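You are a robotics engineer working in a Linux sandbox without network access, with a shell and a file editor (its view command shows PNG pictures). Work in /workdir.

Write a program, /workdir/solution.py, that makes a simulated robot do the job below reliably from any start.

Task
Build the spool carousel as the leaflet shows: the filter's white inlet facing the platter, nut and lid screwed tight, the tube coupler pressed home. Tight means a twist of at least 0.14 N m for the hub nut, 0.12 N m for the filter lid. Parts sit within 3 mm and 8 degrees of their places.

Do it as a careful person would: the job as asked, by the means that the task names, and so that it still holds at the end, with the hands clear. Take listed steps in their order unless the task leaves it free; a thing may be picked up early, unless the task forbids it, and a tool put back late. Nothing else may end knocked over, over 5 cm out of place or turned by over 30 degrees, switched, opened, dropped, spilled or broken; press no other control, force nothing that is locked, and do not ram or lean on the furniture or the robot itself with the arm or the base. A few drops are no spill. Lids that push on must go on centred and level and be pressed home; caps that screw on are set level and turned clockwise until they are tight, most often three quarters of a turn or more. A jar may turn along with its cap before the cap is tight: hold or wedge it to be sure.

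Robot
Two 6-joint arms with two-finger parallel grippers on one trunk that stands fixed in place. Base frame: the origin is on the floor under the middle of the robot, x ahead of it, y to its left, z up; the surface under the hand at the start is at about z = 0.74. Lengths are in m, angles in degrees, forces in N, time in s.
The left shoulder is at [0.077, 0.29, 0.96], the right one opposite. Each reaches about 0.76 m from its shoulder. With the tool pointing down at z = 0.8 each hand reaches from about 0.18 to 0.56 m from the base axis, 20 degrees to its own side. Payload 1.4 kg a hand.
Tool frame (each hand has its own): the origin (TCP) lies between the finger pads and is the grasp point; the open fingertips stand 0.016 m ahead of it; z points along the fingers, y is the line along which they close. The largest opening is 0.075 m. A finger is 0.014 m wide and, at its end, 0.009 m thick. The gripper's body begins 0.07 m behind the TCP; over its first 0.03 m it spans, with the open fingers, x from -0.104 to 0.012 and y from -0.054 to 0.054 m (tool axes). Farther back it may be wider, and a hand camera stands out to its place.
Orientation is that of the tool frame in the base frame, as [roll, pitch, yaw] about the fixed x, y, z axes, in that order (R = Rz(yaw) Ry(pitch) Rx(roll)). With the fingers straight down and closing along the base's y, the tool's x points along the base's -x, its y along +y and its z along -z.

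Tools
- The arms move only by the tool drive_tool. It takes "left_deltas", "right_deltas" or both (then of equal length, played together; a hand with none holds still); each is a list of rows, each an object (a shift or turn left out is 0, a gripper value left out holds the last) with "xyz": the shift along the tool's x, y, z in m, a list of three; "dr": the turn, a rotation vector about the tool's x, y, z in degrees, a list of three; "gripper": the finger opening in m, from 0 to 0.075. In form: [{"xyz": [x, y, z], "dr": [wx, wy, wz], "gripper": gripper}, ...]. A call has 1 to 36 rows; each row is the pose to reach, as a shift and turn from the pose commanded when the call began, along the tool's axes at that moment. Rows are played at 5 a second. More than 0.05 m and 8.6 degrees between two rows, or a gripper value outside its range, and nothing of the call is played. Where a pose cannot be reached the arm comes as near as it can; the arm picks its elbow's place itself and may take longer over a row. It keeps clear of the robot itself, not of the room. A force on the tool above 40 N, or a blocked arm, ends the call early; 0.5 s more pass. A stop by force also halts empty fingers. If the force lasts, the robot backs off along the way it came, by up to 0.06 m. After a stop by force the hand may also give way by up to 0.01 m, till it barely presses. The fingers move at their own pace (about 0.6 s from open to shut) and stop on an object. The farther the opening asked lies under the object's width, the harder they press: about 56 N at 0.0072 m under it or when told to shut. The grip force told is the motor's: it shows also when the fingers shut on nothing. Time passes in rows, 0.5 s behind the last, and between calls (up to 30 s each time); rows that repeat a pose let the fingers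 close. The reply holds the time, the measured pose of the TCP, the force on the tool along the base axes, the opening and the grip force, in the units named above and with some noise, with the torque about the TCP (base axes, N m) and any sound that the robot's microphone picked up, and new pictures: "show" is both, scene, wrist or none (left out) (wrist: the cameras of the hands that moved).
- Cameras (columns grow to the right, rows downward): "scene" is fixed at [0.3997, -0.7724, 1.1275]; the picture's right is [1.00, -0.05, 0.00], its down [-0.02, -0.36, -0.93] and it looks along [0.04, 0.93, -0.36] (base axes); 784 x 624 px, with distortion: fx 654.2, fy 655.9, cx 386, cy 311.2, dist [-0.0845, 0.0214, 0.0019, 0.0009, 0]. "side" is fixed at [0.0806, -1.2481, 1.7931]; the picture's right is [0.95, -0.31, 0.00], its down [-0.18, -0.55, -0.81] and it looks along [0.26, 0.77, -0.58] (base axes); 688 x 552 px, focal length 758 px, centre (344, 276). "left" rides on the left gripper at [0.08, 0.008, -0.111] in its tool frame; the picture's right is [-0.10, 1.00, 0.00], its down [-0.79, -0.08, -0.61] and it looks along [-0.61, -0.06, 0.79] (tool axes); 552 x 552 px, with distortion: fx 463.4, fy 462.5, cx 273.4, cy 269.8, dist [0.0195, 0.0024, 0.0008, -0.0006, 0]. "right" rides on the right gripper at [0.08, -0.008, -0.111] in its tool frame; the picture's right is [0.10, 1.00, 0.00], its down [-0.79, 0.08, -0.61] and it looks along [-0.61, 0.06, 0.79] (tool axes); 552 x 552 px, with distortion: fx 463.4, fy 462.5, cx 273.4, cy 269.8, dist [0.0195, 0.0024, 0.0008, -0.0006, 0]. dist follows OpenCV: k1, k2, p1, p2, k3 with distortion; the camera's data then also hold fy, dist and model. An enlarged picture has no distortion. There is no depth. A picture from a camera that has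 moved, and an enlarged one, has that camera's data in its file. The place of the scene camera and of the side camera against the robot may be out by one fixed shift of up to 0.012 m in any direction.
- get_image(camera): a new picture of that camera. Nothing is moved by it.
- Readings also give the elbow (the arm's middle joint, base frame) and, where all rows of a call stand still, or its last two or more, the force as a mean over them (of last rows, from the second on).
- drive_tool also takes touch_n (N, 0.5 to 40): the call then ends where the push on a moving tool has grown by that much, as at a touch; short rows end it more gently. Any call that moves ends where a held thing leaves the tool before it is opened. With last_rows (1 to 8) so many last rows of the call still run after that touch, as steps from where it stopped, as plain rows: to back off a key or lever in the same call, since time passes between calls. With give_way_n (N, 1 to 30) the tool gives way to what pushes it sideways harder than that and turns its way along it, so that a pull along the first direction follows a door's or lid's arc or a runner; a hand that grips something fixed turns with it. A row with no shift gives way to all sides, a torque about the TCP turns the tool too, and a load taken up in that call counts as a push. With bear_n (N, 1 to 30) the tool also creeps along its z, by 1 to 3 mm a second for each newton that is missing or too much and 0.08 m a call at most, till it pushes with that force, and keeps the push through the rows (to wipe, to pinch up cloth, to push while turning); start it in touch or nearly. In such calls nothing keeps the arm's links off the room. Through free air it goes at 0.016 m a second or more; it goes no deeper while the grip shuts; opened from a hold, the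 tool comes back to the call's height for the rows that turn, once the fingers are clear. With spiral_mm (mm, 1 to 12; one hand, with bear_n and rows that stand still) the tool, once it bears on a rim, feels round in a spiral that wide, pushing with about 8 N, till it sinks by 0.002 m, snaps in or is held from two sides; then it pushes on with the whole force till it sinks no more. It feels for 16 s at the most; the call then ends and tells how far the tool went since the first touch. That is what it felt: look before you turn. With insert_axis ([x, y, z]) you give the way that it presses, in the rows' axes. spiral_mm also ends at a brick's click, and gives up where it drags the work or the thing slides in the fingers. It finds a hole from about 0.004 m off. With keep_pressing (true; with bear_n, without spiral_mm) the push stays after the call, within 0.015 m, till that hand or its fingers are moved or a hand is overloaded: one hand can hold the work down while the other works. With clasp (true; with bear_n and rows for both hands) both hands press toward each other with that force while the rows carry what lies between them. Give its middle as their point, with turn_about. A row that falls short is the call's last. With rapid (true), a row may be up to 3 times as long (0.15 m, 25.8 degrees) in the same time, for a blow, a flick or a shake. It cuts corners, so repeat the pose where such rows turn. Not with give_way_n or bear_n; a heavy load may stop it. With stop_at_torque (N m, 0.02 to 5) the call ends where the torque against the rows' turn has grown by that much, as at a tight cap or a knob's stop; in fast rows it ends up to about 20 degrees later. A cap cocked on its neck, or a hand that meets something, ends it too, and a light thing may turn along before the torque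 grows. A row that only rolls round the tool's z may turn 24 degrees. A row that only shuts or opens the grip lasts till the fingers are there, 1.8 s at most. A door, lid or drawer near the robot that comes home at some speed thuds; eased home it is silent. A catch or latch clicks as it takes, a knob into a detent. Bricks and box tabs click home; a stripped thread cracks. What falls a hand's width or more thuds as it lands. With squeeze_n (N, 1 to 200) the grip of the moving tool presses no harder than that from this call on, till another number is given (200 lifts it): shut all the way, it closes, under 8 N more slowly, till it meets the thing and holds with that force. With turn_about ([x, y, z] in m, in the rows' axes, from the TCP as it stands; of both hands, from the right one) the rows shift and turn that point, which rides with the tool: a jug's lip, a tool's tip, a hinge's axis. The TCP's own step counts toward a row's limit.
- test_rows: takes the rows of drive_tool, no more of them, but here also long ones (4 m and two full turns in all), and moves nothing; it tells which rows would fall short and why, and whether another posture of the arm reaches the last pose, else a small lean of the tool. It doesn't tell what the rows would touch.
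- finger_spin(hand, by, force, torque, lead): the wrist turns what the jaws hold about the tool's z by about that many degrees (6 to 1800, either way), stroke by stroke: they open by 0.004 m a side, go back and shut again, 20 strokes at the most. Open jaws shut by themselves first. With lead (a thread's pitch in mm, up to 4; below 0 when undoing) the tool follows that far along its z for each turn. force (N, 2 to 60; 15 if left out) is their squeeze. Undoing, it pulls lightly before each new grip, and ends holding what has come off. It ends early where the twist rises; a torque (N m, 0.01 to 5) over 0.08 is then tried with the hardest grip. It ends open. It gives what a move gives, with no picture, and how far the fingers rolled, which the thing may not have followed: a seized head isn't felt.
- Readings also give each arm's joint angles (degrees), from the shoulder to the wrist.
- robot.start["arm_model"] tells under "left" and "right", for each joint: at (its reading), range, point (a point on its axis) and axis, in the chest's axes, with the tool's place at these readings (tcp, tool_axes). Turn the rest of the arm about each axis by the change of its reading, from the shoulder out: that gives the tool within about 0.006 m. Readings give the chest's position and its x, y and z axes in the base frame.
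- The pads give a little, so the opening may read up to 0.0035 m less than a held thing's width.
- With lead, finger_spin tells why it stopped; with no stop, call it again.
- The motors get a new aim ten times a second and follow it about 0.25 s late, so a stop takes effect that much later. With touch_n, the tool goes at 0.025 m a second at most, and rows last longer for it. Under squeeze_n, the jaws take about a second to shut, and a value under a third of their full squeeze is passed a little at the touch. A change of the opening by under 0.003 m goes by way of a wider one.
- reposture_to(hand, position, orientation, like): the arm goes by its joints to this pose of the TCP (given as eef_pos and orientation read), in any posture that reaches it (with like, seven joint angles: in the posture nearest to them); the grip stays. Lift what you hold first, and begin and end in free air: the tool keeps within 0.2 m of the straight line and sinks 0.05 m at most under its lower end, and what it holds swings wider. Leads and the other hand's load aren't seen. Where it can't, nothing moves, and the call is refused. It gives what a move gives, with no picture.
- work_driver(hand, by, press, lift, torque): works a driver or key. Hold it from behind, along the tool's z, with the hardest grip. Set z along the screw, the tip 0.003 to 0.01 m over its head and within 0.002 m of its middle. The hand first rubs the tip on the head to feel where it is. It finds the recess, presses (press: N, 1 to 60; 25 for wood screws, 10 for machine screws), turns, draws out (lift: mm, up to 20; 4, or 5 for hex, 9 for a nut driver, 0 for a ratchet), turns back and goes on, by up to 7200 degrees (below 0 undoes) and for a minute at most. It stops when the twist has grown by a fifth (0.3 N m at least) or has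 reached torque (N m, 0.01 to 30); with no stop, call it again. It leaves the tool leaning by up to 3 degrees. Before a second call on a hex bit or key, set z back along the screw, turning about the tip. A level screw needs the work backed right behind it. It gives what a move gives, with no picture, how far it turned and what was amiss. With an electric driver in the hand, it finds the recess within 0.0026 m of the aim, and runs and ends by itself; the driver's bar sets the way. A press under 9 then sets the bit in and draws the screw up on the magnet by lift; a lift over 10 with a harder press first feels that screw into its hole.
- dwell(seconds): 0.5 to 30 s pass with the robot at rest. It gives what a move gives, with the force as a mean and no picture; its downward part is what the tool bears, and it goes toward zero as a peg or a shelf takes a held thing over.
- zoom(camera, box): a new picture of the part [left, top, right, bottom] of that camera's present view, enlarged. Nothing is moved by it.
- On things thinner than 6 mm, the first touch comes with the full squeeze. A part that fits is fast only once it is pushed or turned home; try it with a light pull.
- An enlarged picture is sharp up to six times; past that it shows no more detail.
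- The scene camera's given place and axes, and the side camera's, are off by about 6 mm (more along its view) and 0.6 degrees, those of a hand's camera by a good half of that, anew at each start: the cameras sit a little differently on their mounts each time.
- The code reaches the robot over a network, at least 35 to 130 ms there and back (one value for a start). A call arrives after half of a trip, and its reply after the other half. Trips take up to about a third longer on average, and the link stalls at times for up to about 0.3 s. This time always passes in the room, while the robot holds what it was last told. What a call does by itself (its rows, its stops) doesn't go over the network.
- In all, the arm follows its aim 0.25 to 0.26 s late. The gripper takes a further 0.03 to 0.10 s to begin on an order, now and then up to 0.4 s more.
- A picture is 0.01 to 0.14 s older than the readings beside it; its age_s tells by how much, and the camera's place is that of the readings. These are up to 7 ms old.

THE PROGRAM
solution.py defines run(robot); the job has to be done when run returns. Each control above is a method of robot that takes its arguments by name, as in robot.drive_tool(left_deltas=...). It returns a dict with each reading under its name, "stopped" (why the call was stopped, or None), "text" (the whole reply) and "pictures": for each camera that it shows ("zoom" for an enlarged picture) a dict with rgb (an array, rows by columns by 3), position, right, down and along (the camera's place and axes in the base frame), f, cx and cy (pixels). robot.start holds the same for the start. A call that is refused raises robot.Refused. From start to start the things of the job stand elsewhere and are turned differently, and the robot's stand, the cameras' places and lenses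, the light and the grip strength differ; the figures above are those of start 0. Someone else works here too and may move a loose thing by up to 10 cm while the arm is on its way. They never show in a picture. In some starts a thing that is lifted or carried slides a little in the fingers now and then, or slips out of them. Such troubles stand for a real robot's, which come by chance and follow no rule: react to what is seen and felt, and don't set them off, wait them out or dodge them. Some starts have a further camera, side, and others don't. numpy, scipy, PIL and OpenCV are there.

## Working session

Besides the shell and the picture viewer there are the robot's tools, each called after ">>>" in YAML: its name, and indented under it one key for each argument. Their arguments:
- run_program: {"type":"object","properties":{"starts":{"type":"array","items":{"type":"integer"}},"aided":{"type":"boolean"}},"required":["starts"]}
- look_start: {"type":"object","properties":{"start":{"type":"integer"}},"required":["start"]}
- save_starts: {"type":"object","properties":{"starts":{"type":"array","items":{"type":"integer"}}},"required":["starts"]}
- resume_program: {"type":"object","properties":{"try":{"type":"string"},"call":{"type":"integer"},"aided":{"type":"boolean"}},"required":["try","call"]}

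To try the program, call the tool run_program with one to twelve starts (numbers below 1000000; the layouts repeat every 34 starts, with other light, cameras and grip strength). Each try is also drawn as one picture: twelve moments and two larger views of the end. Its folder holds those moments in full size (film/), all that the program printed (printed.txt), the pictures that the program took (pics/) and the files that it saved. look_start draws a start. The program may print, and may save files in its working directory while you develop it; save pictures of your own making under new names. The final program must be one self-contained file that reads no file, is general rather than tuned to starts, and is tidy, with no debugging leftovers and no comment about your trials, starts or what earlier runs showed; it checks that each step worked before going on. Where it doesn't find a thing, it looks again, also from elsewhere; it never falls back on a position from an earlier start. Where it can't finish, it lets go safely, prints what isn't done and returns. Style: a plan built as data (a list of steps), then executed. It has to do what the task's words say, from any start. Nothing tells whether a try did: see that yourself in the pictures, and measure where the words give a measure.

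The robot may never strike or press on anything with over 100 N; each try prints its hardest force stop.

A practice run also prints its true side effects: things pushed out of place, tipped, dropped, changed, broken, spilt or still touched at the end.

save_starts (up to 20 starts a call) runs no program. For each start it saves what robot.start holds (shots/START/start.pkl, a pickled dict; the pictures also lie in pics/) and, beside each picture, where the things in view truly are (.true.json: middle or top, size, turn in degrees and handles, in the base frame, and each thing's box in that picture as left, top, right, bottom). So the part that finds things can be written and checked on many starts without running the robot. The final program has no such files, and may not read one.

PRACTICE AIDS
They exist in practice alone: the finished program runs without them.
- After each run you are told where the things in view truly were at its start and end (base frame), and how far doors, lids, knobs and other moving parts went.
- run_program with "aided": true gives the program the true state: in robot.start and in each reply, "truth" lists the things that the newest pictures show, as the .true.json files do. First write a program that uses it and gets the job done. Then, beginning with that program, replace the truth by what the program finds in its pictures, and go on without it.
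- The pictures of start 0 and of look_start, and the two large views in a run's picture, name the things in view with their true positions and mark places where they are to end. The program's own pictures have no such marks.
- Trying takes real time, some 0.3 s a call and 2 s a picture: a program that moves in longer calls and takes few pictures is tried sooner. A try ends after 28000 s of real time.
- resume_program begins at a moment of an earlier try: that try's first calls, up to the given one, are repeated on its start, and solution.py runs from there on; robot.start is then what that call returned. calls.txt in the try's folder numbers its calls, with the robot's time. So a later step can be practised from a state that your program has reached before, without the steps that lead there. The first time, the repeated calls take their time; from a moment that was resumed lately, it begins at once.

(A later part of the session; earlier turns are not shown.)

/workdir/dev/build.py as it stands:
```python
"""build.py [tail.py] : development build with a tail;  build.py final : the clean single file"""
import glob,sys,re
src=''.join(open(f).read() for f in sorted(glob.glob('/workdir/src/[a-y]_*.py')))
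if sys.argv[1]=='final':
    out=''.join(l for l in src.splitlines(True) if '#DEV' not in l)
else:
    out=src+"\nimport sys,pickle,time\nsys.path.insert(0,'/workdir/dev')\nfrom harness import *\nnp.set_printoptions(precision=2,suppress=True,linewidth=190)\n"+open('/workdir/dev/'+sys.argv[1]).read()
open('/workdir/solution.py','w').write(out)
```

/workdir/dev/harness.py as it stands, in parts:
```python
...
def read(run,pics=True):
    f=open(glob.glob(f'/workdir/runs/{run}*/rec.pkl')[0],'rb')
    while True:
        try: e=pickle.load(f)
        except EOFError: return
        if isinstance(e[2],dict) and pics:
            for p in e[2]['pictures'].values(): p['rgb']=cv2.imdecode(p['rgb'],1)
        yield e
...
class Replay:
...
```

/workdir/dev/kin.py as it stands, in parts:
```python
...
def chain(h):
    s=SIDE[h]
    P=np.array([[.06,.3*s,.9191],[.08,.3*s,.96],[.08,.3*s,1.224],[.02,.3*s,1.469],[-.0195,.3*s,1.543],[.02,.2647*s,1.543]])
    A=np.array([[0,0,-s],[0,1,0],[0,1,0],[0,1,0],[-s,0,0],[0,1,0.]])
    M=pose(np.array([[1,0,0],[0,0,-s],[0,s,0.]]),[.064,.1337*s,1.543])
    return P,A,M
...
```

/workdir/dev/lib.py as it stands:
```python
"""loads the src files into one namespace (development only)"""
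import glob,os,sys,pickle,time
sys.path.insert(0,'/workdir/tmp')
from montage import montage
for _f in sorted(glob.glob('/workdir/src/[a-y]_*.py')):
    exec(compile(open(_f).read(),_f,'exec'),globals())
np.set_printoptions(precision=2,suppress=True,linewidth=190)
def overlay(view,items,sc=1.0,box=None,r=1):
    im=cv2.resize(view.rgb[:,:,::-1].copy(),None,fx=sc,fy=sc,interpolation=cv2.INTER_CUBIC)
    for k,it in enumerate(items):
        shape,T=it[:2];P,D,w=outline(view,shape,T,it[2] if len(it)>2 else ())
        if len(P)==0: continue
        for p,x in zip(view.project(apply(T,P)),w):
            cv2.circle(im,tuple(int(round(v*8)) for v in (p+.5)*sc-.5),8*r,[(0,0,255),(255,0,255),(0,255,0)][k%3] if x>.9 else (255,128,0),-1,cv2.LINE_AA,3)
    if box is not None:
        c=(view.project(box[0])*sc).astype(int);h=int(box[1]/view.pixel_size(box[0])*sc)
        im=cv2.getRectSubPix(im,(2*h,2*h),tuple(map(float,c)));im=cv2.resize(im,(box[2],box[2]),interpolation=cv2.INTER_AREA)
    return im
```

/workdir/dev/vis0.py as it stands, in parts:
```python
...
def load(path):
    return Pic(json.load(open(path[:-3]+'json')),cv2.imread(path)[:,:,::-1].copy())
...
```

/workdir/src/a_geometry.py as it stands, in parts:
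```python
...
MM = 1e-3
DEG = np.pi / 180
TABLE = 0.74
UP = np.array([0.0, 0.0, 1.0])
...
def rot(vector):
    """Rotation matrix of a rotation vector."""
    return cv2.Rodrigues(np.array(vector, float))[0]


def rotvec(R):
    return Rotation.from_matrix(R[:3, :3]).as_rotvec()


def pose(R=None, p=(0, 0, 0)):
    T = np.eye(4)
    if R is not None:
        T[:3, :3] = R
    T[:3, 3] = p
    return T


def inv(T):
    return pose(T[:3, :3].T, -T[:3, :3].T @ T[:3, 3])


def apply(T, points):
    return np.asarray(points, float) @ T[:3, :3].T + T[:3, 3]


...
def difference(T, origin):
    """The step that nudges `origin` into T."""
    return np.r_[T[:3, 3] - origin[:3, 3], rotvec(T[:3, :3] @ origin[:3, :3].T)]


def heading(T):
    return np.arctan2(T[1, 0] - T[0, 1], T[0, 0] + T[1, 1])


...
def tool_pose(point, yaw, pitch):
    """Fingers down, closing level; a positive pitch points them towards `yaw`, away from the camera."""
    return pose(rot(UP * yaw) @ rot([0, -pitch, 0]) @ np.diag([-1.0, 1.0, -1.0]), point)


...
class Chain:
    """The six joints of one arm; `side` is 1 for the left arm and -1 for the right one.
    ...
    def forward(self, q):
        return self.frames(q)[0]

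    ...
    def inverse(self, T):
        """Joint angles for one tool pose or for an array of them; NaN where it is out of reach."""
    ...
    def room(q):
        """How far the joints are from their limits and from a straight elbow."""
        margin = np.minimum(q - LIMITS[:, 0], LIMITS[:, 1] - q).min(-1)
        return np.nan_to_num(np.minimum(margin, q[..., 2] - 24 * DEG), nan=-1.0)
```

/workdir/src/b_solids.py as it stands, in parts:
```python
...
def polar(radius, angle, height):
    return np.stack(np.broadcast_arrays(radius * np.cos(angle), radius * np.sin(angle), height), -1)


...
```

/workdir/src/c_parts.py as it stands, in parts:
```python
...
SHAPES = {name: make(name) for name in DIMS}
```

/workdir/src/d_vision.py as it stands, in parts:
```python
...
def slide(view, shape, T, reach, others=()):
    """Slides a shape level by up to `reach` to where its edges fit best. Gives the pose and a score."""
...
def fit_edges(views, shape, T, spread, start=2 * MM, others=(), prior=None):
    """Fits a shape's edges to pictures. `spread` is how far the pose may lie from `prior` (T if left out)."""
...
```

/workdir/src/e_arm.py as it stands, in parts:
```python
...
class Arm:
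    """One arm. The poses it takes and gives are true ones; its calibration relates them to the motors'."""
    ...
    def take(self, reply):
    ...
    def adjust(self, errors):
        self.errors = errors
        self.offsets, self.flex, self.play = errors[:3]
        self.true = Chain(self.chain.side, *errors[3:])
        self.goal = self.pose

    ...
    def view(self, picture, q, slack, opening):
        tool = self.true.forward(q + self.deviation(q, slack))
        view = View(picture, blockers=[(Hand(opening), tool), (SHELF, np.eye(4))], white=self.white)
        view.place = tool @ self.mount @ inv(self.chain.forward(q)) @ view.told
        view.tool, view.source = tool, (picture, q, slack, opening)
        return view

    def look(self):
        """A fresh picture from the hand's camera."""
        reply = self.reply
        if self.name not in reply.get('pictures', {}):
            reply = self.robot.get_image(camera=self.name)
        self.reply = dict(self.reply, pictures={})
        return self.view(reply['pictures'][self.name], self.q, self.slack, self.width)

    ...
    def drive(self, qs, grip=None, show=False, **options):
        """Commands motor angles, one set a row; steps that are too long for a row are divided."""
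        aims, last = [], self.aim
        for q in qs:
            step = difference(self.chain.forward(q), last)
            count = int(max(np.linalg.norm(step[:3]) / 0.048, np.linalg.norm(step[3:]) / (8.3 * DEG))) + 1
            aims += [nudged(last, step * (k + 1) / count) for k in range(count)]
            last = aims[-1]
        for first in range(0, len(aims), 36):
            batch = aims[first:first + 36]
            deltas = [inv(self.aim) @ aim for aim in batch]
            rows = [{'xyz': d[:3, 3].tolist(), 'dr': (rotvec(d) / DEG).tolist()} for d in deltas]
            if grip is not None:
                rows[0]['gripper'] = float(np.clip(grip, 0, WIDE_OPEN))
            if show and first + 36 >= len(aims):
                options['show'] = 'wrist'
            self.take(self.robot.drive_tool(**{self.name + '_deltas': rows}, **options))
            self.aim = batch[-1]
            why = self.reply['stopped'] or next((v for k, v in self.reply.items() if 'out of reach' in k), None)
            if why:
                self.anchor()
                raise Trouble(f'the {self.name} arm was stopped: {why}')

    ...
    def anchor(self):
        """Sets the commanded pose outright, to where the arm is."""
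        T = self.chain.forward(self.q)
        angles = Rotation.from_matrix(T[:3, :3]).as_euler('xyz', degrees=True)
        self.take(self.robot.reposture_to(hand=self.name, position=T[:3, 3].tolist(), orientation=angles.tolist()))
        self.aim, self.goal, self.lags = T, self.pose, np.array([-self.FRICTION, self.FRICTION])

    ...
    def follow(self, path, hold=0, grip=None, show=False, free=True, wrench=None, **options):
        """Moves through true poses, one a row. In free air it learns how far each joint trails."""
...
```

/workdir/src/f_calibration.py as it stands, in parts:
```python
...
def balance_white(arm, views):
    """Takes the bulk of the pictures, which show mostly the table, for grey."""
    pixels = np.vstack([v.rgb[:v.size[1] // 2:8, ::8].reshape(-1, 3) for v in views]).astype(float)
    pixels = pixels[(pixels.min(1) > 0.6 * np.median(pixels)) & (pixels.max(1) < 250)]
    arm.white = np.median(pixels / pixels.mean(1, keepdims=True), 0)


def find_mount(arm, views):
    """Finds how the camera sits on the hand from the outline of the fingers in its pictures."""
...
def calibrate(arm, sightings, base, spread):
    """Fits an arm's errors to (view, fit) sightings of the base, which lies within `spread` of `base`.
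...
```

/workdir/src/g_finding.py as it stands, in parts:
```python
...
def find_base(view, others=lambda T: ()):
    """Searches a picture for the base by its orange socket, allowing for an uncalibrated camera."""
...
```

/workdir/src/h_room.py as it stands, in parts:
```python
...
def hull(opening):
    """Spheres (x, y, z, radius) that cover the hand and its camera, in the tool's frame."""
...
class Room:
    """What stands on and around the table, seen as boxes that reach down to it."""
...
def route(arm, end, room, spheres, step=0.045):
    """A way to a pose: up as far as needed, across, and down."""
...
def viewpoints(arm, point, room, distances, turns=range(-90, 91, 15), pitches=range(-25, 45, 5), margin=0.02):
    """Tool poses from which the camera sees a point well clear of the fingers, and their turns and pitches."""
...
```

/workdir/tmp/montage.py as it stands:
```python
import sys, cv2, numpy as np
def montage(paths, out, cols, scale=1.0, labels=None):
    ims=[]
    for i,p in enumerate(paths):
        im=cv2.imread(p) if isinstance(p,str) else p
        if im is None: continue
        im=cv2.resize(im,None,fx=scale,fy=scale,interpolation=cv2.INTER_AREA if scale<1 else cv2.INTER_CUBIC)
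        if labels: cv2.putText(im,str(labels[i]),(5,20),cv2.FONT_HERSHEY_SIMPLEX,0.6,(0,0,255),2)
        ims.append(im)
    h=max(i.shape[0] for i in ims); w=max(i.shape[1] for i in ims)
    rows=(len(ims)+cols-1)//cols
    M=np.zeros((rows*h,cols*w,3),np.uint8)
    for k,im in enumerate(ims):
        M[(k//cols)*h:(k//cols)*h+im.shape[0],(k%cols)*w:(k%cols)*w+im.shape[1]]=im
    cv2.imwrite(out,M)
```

View /workdir/tmp/a.png

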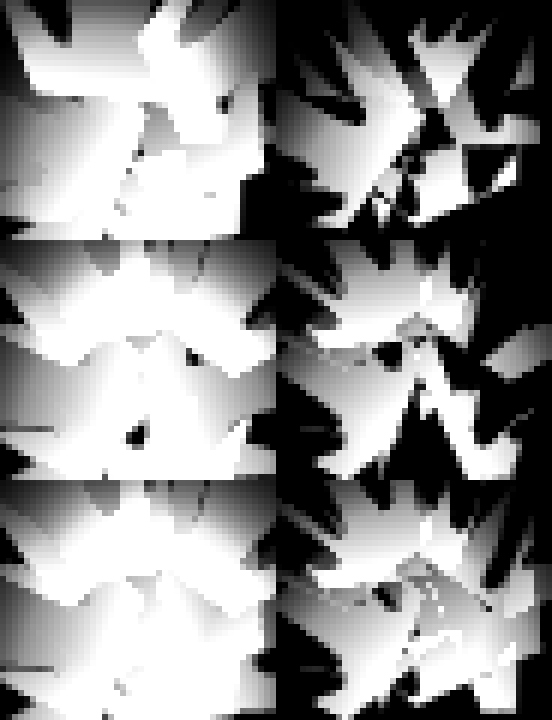

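```bash
cd /workdir && cat > dev/exp2.py <<'E'
SURVEY=[(.22,.16,.95,15,-20),(.26,.08,1,30,0),(.26,.28,1,45,0),(.3,.28,1,75,0),(.5,.28,.95,45,10),(.46,.28,1,15,10),(.46,.12,.95,-30,10),(.3,.16,1,-60,10)]
ROOM=Room([(.45,0,0,.3,.6,0,.84)])
def go(arm,T,show=True,room=ROOM):
    arm.follow(route(arm,T,room,hull(.075)),hold=2,show=show,grip=.075)
def diverse(arm,P,n):
    Q=arm.true.inverse(P);ok=(Q[:,1]>-15*DEG)&(abs(Q[:,5])<85*DEG);P=P[ok];Q=Q[ok]*[2,1.5,1.5,1.5,2.5,.7];ch=[np.linalg.norm(Q-Q.mean(0),axis=1).argmin()]
    while len(ch)<n: ch.append(np.linalg.norm(Q[:,None]-Q[ch],axis=2).min(1).argmax())
    return P[ch[:1]+sorted(ch[1:],key=lambda i:Q[i,5])]
NAMES={'ball cage':'cage','spool platter':'platter','ball bearing':'bearing','brass washer':'washer','filter post':'post','hub adapter':'adapter','filter housing':'housing','hub nut':'nut','felt wiper':'felt','steel ball':'ball','carousel base':'base'}
def run(robot):
    t0=time.time();print('clock',t0%10000)
    robot=Rec(robot);arms=[Arm(robot,'left',1),Arm(robot,'right',-1)];out={}
    park=lambda a:tool_pose([.27,.32*a.chain.side,1.05],0,14*DEG)
    for a in arms: a.anchor();go(a,park(a),False)
    found={}
    for a in arms:
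        V=[];s=a.chain.side
        for x,y,z,yaw,p in SURVEY:
            try: go(a,tool_pose([x,y*s,z],yaw*s*DEG,p*DEG))
            except Trouble as e: print(e)
            V.append(a.look())
        go(a,park(a),False)
        balance_white(a,V);find_mount(a,V);V=[a.view(*v.source) for v in V];out[a.name+'survey']=[v.source for v in V]
        F=[(v,find_base(v)) for v in V];found[a.name]=sorted([x for x in F if x[1]],key=lambda x:-(x[1].share-.5)*x[1].seen)
        print(a.name,[(round(f.share,2),int(f.seen)) for v,f in found[a.name]])
    base=max(sum(found.values(),[]),key=lambda x:(x[1].share-.5)*x[1].seen)[1].pose;base=pose(rot(UP*heading(base)),[*base[:2,3],TABLE]);spread=[.03,.03,1e-5,1e-5,1e-5,.1]
    for a in arms:
        S=[]
        for T in diverse(a,viewpoints(a,apply(base,[.025,0,0]),ROOM,(.22,.28,.35))[0],7):
            try: go(a,T)
            except Trouble as e: print(e)
            v=a.look();f=fit_edges([v],SHAPES['base'],slide(v,SHAPES['base'],base,.025)[0],[.02]*3+[2*DEG]*3,5*MM)
            if f.share<.75: f=find_base(v) or f;print('searched',round(f.share,2))
            if f.share>.7: S.append((v,f));base,m=calibrate(a,S,base,spread)
        print(a.name,m,base[:3,3],heading(base)/DEG);print(a.errors/a.UNITS);spread=[1e-5]*6
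        out[a.name]=dict(errors=a.errors,mount=a.mount,white=a.white);out[a.name+'cal']=[v.source for v,f in S]
        go(a,park(a),False)
    out['base']=base;pickle.dump(out,open('out.pkl','wb'));print('t',a.reply['t'],'real',time.time()-t0)
    import os
    if os.getcwd().endswith('start27'):
        a=arms[0];rng=np.random.default_rng(0);out['probe']=[];q0=a.command
        while len(out['probe'])<150:
            T=tool_pose(np.r_[a.chain.shoulder[:2],0]+polar(rng.uniform(.1,.26),rng.uniform(-85,40)*DEG,rng.uniform(.75,.97)),rng.uniform(-170,110)*DEG,rng.uniform(-25,40)*DEG)
            q=a.chain.inverse(T)
            if Chain.room(q)<DEG: continue
            mid=a.chain.forward(np.r_[q[0],q0[1:5],q[5]]);qs=np.r_[np.linspace(q0,a.chain.inverse(mid),7)[1:],np.linspace(a.chain.inverse(mid),q,25)[1:]]
            ds=[inv(a.aim)@a.chain.forward(x) for x in qs]
            try: r=robot.test_rows(left_deltas=[{'xyz':d[:3,3].tolist(),'dr':(rotvec(d)/DEG).tolist()} for d in ds])['text']
            except robot.Refused as e: r='refused '+str(e)
            out['probe'].append((qs,r))
        pickle.dump(out,open('out.pkl','wb'));print(out['probe'][0][1],'real',time.time()-t0)
E
python3 dev/build.py exp2.py
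```

```text
(no output)
```

>>> run_program:
  starts: [27,23,1]

```text
start 27: the program ran to its end; ended at 136 s after 188 calls; force stops 0; side effects: none; picture: runs/012_start27/film.png
truly, at the start (base frame, m): carousel base middle [0.245, -0.03, 0.773], turned -87.0 degrees; ball cage middle [0.257, 0.23, 0.749], turned 158.0 degrees; steel ball middle [0.36, 0.178, 0.749], turned 39.0 degrees; steel ball middle [0.329, 0.11, 0.749], turned -83.0 degrees; steel ball middle [0.373, -0.272, 0.749], turned -58.0 degrees; steel ball middle [0.366, 0.015, 0.749], turned -44.0 degrees; steel ball middle [0.476, 0.182, 0.749], turned -42.0 degrees; steel ball middle [0.444, -0.214, 0.749], turned -95.0 degrees; spool platter middle [0.416, 0.285, 0.753], turned 1.0 degrees; ball bearing middle [0.466, 0.105, 0.759], turned -90.0 degrees; hub adapter middle [0.288, -0.245, 0.751], turned 112.0 degrees; brass washer middle [0.466, 0.05, 0.757], turned -90.0 degrees; filter post middle [0.466, -0.01, 0.786], turned -90.0 degrees; filter housing middle [0.198, -0.387, 0.759], turned -134.0 degrees; felt wiper middle [0.513, -0.121, 0.749], turned 90.0 degrees; hub nut middle [0.358, -0.128, 0.746], turned -134.0 degrees
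truly, at the end (base frame, m): carousel base middle [0.245, -0.03, 0.773], turned -87.0 degrees; ball cage middle [0.257, 0.23, 0.749], turned 158.0 degrees; steel ball middle [0.36, 0.178, 0.749], turned 39.0 degrees; steel ball middle [0.329, 0.11, 0.749], turned -83.0 degrees; steel ball middle [0.373, -0.272, 0.749], turned -58.0 degrees; steel ball middle [0.366, 0.015, 0.749], turned -44.0 degrees; steel ball middle [0.476, 0.182, 0.749], turned -42.0 degrees; steel ball middle [0.444, -0.214, 0.749], turned -95.0 degrees; spool platter middle [0.416, 0.285, 0.753], turned 1.0 degrees; ball bearing middle [0.466, 0.105, 0.759], turned -90.0 degrees; hub adapter middle [0.288, -0.245, 0.751], turned 112.0 degrees; brass washer middle [0.466, 0.05, 0.757], turned -90.0 degrees; filter post middle [0.466, -0.01, 0.786], turned -90.0 degrees; filter housing middle [0.198, -0.387, 0.759], turned -134.0 degrees; felt wiper middle [0.513, -0.121, 0.749], turned 90.0 degrees; hub nut middle [0.358, -0.128, 0.746], turned -134.0 degrees
clock 9035.678219795227
left [(np.float64(0.76), 449)]
right [(np.float64(0.91), 517), (np.float64(0.87), 409), (np.float64(0.84), 261)]
searched 0.48
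searched 0.62
searched 0.63
left [0.94 0.45 0.33 0.26] [0.24 0.   0.74] -87.79938337205051
[[ 0.04  0.   -0.62  1.43  0.25 -2.8 ]
 [ 0.    0.05  0.06  0.52  0.36 -0.  ]
 [ 0.15 -0.   -0.02  0.03  0.04  0.05]
 [ 0.03  0.01 -2.34  0.22 -0.21 -0.  ]
 [-0.6  -1.19 -0.4   0.15 -0.11  0.01]]
searched 0.59
right [0.47 0.68 0.42 0.97 0.95 0.44] [0.24 0.   0.74] -87.7993842481775
[[ 0.53 -0.01  0.97  0.65  2.25  2.07]
 [ 0.    0.02  0.07  0.43  0.37  0.  ]
 [ 0.17  0.   -0.02  0.02  0.05  0.05]
 [ 2.77  1.1  -0.74 -0.09 -0.6   0.  ]
 [ 0.76 -0.04 -1.69  0.07 -0.17  0.  ]]
t 117.6 real 114.9517605304718
every row is in reach real 166.85394191741943

start 23: the program crashed; ended at 120 s after 38 calls; force stops 0; side effects: none; picture: runs/012_start23/film.png
truly, at the start (base frame, m): carousel base middle [0.401, 0.129, 0.773], turned -90.0 degrees; ball cage middle [0.388, 0.344, 0.749], turned -17.0 degrees; steel ball middle [0.504, 0.12, 0.749], turned -47.0 degrees; steel ball middle [0.509, 0.268, 0.749], turned 173.0 degrees; steel ball middle [0.333, 0.48, 0.749], turned -170.0 degrees; steel ball middle [0.371, -0.049, 0.749], turned 0.0 degrees; steel ball middle [0.504, -0.009, 0.749], turned -82.0 degrees; steel ball middle [0.466, -0.151, 0.749], turned -175.0 degrees; spool platter middle [0.619, 0.447, 0.753], turned -23.0 degrees; ball bearing middle [0.616, 0.255, 0.759], turned -90.0 degrees; hub adapter middle [0.359, -0.101, 0.751], turned 90.0 degrees; brass washer middle [0.616, 0.2, 0.757], turned -90.0 degrees; filter post middle [0.616, 0.14, 0.786], turned -90.0 degrees; filter housing middle [0.426, -0.027, 0.759], turned -97.0 degrees; felt wiper middle [0.508, -0.188, 0.749], turned -155.0 degrees; hub nut middle [0.412,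 -0.226, 0.746], turned -166.0 degrees
truly, at the end (base frame, m): carousel base middle [0.401, 0.129, 0.773], turned -90.0 degrees; ball cage middle [0.388, 0.344, 0.749], turned -17.0 degrees; steel ball middle [0.504, 0.12, 0.749], turned -47.0 degrees; steel ball middle [0.509, 0.268, 0.749], turned 173.0 degrees; steel ball middle [0.333, 0.48, 0.749], turned -170.0 degrees; steel ball middle [0.371, -0.049, 0.749], turned 0.0 degrees; steel ball middle [0.504, -0.009, 0.749], turned -82.0 degrees; steel ball middle [0.466, -0.151, 0.749], turned -175.0 degrees; spool platter middle [0.619, 0.447, 0.753], turned -23.0 degrees; ball bearing middle [0.616, 0.255, 0.759], turned -90.0 degrees; hub adapter middle [0.359, -0.101, 0.751], turned 90.0 degrees; brass washer middle [0.616, 0.2, 0.757], turned -90.0 degrees; filter post middle [0.616, 0.14, 0.786], turned -90.0 degrees; filter housing middle [0.426, -0.027, 0.759], turned -97.0 degrees; felt wiper middle [0.508, -0.188, 0.749], turned -155.0 degrees; hub nut middle [0.412, -0.226, 0.746], turned -166.0 degrees
clock 9034.875899076462
left [(np.float64(0.78), 534), (np.float64(0.83), 121)]
right [(np.float64(0.85), 555), (np.float64(0.74), 226), (np.float64(0.7), 165)]
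searched 0.73
searched 0.61
searched 0.67
left [0.77 0.33 0.53 0.44 0.33] [0.4  0.16 0.74] -90.53428754066636
[[ 0.04  0.    0.09  0.35  0.33  1.22]
 [ 0.    0.03  0.08  0.59  0.35 -0.  ]
 [ 0.18  0.    0.    0.03  0.03  0.05]
 [ 0.   -0.01 -1.51  0.17 -0.62 -0.  ]
 [ 0.27  1.26 -0.7   0.02 -0.05 -0.01]]
searched 0.82
Traceback (most recent call last):
  File "solution.py", line 1099, in run
    try: go(a,T)
         ~~^^^^^
  File "solution.py", line 1073, in go
    arm.follow(route(arm,T,room,hull(.075)),hold=2,show=show,grip=.075)
    ~~~~~~~~~~^^^^^^^^^^^^^^^^^^^^^^^^^^^^^^^^^^^^^^^^^^^^^^^^^^^^^^^^^
  File "solution.py", line 807, in follow
    self.drive(rows + rows[-1:] * hold, grip, show, **options)
    ~~~~~~~~~~^^^^^^^^^^^^^^^^^^^^^^^^^^^^^^^^^^^^^^^^^^^^^^^^
  File "solution.py", line 773, in drive
    self.anchor()
    ~~~~~~~~~~~^^
  File "solution.py", line 784, in anchor
    self.take(self.robot.reposture_to(hand=self.name, position=T[:3, 3].tolist(), orientation=angles.tolist()))
              ~~~~~~~~~~~~~~~~~~~~~~~^^^^^^^^^^^^^^^^^^^^^^^^^^^^^^^^^^^^^^^^^^^^^^^^^^^^^^^^^^^^^^^^^^^^^^^^^
  File "/workdir/dev/harness.py", line 15, in call
    try: r=getattr(s._r,name)(**kw)
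           ~~~~~~~~~~~~~~~~~~^^^^^^
Refused: it found no way there; nothing moved

start 1: the program ran to its end; ended at 128 s after 38 calls; force stops 0; side effects: none; picture: runs/012_start1/film.png
truly, at the start (base frame, m): carousel base middle [0.365, 0.031, 0.773], turned -90.0 degrees; ball cage middle [0.318, 0.277, 0.749], turned -93.0 degrees; steel ball middle [0.44, 0.388, 0.749], turned 142.0 degrees; steel ball middle [0.306, 0.181, 0.749], turned 73.0 degrees; steel ball middle [0.469, -0.22, 0.749], turned -113.0 degrees; steel ball middle [0.578, -0.182, 0.749], turned -98.0 degrees; steel ball middle [0.606, 0.067, 0.749], turned 75.0 degrees; steel ball middle [0.608, 0.018, 0.749], turned 165.0 degrees; spool platter middle [0.678, 0.262, 0.753], turned -11.0 degrees; ball bearing middle [0.556, 0.2, 0.759], turned -90.0 degrees; hub adapter middle [0.381, -0.235, 0.751], turned -44.0 degrees; brass washer middle [0.557, 0.145, 0.757], turned -90.0 degrees; filter post middle [0.557, 0.085, 0.786], turned -90.0 degrees; filter housing middle [0.368, -0.313, 0.759], turned -59.0 degrees; felt wiper middle [0.255, 0.03, 0.749], turned 117.0 degrees; hub nut middle [0.243, -0.192, 0.746], turned 163.0 degrees
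truly, at the end (base frame, m): carousel base middle [0.365, 0.031, 0.773], turned -90.0 degrees; ball cage middle [0.318, 0.277, 0.749], turned -93.0 degrees; steel ball middle [0.44, 0.388, 0.749], turned 142.0 degrees; steel ball middle [0.306, 0.181, 0.749], turned 73.0 degrees; steel ball middle [0.469, -0.22, 0.749], turned -113.0 degrees; steel ball middle [0.578, -0.182, 0.749], turned -98.0 degrees; steel ball middle [0.606, 0.067, 0.749], turned 75.0 degrees; steel ball middle [0.608, 0.018, 0.749], turned 165.0 degrees; spool platter middle [0.678, 0.262, 0.753], turned -11.0 degrees; ball bearing middle [0.556, 0.2, 0.759], turned -90.0 degrees; hub adapter middle [0.381, -0.235, 0.751], turned -44.0 degrees; brass washer middle [0.557, 0.145, 0.757], turned -90.0 degrees; filter post middle [0.557, 0.085, 0.786], turned -90.0 degrees; filter housing middle [0.368, -0.313, 0.759], turned -59.0 degrees; felt wiper middle [0.255, 0.03, 0.749], turned 117.0 degrees; hub nut middle [0.243, -0.192, 0.746], turned 163.0 degrees
clock 9033.99814748764
left [(np.float64(0.81), 548)]
right [(np.float64(0.68), 540)]
left [0.62 1.44 0.37 1.1  0.75 0.9  0.94] [0.36 0.07 0.74] -89.56076760196986
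[[-0.31 -0.18  1.47 -0.27  1.27 -0.39]
 [ 0.    0.05  0.04  0.33  0.39 -0.  ]
 [ 0.1   0.   -0.01  0.05  0.06  0.05]
 [ 0.   -0.    1.05  0.32 -1.03  0.  ]
 [ 1.34 -0.47 -0.99  0.04 -0.07  0.  ]]
searched 0.46
searched 0.65
searched 0.69
searched 0.67
searched 0.66
right [0.26 0.21] [0.36 0.07 0.74] -89.56076741774578
[[ 1.19 -0.97 -0.15 -0.34  2.34 -0.74]
 [ 0.    0.04  0.06  0.45  0.36 -0.  ]
 [ 0.16  0.   -0.    0.02  0.05  0.05]
 [ 1.    4.53 -0.48 -0.77 -0.25  0.  ]
 [ 0.72  0.6   0.81 -0.06 -0.06 -0.01]]
t 127.8 real 128.46640348434448
```

```bash
cd /workdir/dev && cat > an2.py <<'E'
from lib import *
from harness import *
for i,(nm,kw,r) in enumerate(read('012_start23',pics=False)):
    if nm=='drive_tool' and ('reach' in r['text'] or r['stopped']): print(i,r['text'])
out=pickle.load(open('../runs/012_start27/out.pkl','rb'))
import collections,re
print(collections.Counter(re.sub(r'[\d.]+','#',r)[:150] for q,r in out['probe']).most_common(12))
print([r for q,r in out['probe'] if 'every' not in r][:3])
E
python3 an2.py; cat > an3.py <<'E'
from lib import *
from harness import *
ims=[];lab=[]
for run in('012_start1','012_start27'):
  out=pickle.load(open(f'../runs/{run}/out.pkl','rb'));R=Replay(run+'/..' if 0 else run)
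  A={h:Arm(R,h,s) for h,s in(('left',1),('right',-1))}
  for h,a in A.items(): a.mount=out[h]['mount'];a.white=out[h]['white'];a.adjust(out[h]['errors'])
  n=0
  for i,(nm,kw,r) in enumerate(read(run)):
    if nm in('drive_tool','reposture_to'):
        h=kw.get('hand') or ('left' if 'left_deltas' in kw else 'right');a=A[h];a.take(r)
        if h in r['pictures'] and i>22:
            v=a.look();f=fit_edges([v],SHAPES['base'],slide(v,SHAPES['base'],out['base'],.025)[0],[.02]*3+[2*DEG]*3,5*MM)
            print(run,i,h,'%.2f'%f.share,difference(f.pose,out['base'])*[1e3,1e3,1e3,57,57,57])
            if f.share<.7 and n<3: n+=1;ims.append(overlay(v,[(SHAPES['base'],f.pose)],1.2));lab.append('%s %d %.2f'%(run,i,f.share))
montage(ims,'../tmp/a.png',3,1,lab)
E
sed -i "s#runs/{run}\*/rec.pkl')\[0\]#runs/{run}/rec.pkl')[0] if '_' in run else glob.glob(f'/workdir/runs/{run}*/rec.pkl')[0]#" harness.py; python3 an3.py
```

```text
37 t: 119.6
left_eef_pos: [0.2696, 0.3191, 1.0508]
left_orientation: [-180.0, 13.8, 179.1]
left_wrist_force: [2.9, -0.2, 1.7]
left_torque: [-0.08, 0.01, 0.05]
left_grip_width: 0.0752
left_gripper_force: 0.2
left_joint angles: [-5.1, -14.0, 0.0, 99.6, 80.7, 88.6, -5.8]
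left_elbow: [0.0162, 0.2956, 1.2168]
right_eef_pos: [0.2633, 0.1584, 0.8851]
right_orientation: [-179.1, 23.5, 176.8]
right_wrist_force: [2.9, 9.2, 2.2]
right_torque: [-0.06, 0.06, 0.04]
right_grip_width: 0.0748
right_gripper_force: 0.1
right_joint angles: [69.0, 54.5, 0.0, 45.8, 73.0, 112.6, 71.0]
right_elbow: [0.1449, -0.0823, 1.1126]
right hand out of reach, approached as far as the arm can: row 4 (row 4: the arm would meet the other arm; short by 0.025 m and 6.0 degrees)
right joints allow a turn about the tool's z of: [40.0, 0.0]
chest position: [0.0, -0.0001, 0.9601]
chest axes: [[1.0, 0.0, 0.0], [0.0, 1.0, 0.0], [0.0, 0.0, 1.0]]
[('every row is in reach', 88), ("left hand would fall short: row #, #, # (row #: the arm would meet the robot's body; short by # m and # degrees; no clear posture reaches the last pos", 13), ("left hand would fall short: row #, # (row #: the arm would meet the robot's body; short by # m and # degrees; no clear posture reaches the last pose f", 9), ("left hand would fall short: row # (row #: the arm would meet the robot's body; short by # m and # degrees; no clear posture reaches the last pose from", 9), ("left hand would fall short: row #, #, #, # (row #: the arm would meet the robot's body; short by # m and # degrees; no clear posture reaches the last ", 9), ("left hand would fall short: row #, #, #, #, # (row #: the arm would meet the robot's body; short by # m and # degrees; no clear posture reaches the la", 5), ("left hand would fall short: row #, #, #, #, #, # (row #: the arm would meet the robot's body; short by # m and # degrees; no clear posture reaches the", 5), ("left hand would fall short: row #, #, #, #, #, #, # (row #: the arm would meet the robot's body; short by # m and # degrees; no clear posture reaches ", 3), ("left hand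 would fall short: row #, #, #, #, #, #, #, #, #, #, # (row #: the arm would meet the robot's body; short by # m and # degrees; no clear post", 2), ("left hand would fall short: row #, #, #, #, #, #, #, # (row #: the arm would meet the robot's body; short by # m and # degrees; no clear posture reach", 2), ("left hand would fall short: row #, #, #, #, #, #, #, #, #, # (row #: the arm would meet the robot's body; short by # m and # degrees; no clear posture", 2), ("left hand would fall short: row #, #, #, #, #, #, #, #, # (row #: the arm would meet the robot's body; short by # m and # degrees; no clear posture re", 1)]
["left hand would fall short: row 29, 30 (row 29: the arm would meet the robot's body; short by 0.009 m and 1.0 degrees; no clear posture reaches the last pose from here; it does with the tool turned by [-1.0, 15.0, -1.0] degrees about the base axes)", "left hand would fall short: row 26, 27, 28, 29, 30 (row 26: the arm would meet the robot's body; short by 0.004 m and 0.0 degrees; no clear posture reaches the last pose from here)", "left hand would fall short: row 25, 26, 27, 28, 29, 30 (row 25: the arm would meet the robot's body; short by 0.014 m and 1.0 degrees; no clear posture reaches the last pose from here)"]
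012_start1 23 left 0.84 [-0.21 -0.26  0.59  0.14  0.38  0.01]
012_start1 24 left 0.79 [ 0.94  0.6   0.69  0.06 -0.32  0.02]
012_start1 25 left 0.88 [-0.1   0.1  -0.22 -0.05  0.11 -0.04]
012_start1 26 left 0.87 [-0.64  0.03 -0.27  0.02 -0.01 -0.14]
012_start1 27 left 0.84 [-0.12 -0.01  0.61  0.09  0.16  0.13]
012_start1 28 left 0.92 [-0.51  0.08  0.11  0.2  -0.05  0.11]
012_start1 29 left 0.84 [ 0.55  0.09 -0.34 -0.22 -0.04 -0.03]
012_start1 31 right 0.69 [ 1.24  0.94 -0.6   0.    0.16 -0.  ]
012_start1 32 right 0.67 [ 1.66  0.09 -0.62 -0.74 -0.67 -0.02]
012_start1 33 right 0.77 [-0.03 -0.1  -0.29  0.03  0.07 -0.07]
012_start1 34 right 0.70 [ 1.87  1.76 -0.86 -0.45 -0.14  0.07]
012_start1 35 right 0.67 [ 1.31  1.42 -0.2   0.04  0.38  0.12]
012_start1 36 right 0.88 [ 0.01 -0.06  0.06  0.03  0.06 -0.02]
012_start1 37 right 0.66 [ 0.12  1.65  0.09  0.95  0.55 -0.1 ]
012_start27 23 left 0.83 [-0.19  0.49  0.01 -0.17  0.54 -0.14]
012_start27 24 left 0.71 [ 0.09 -0.48 -1.12 -0.26  0.06  0.1 ]
012_start27 25 left 0.89 [-0.06  0.1   0.19 -0.    0.16 -0.04]
012_start27 26 left 0.83 [-0.18  0.06  0.19  0.01  0.04  0.01]
012_start27 27 left 0.62 [ 0.83 -1.86  0.44 -0.15  0.39 -0.09]
012_start27 28 left 0.93 [-0.04  0.08  0.18  0.03  0.08  0.02]
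012_start27 29 left 0.62 [ 0.26 -1.62  0.95 -0.19  0.94  0.07]
012_start27 31 right 0.86 [-0.17 -0.02  0.04 -0.    0.28  0.05]
012_start27 32 right 0.88 [ 0.03  0.27 -0.2  -0.   -0.22 -0.03]
012_start27 33 right 0.90 [ 0.14 -0.11  0.15 -0.08 -0.04 -0.04]
012_start27 34 right 0.88 [0.01 0.04 0.17 0.01 0.41 0.02]
012_start27 35 right 0.95 [-0.1   0.11 -0.27  0.36 -0.07  0.01]
012_start27 36 right 0.59 [ 0.36  0.87  0.82  0.19  0.65 -0.03]
012_start27 37 right 0.93 [ 0.01 -0.2   0.2   0.12  0.   -0.05]
```

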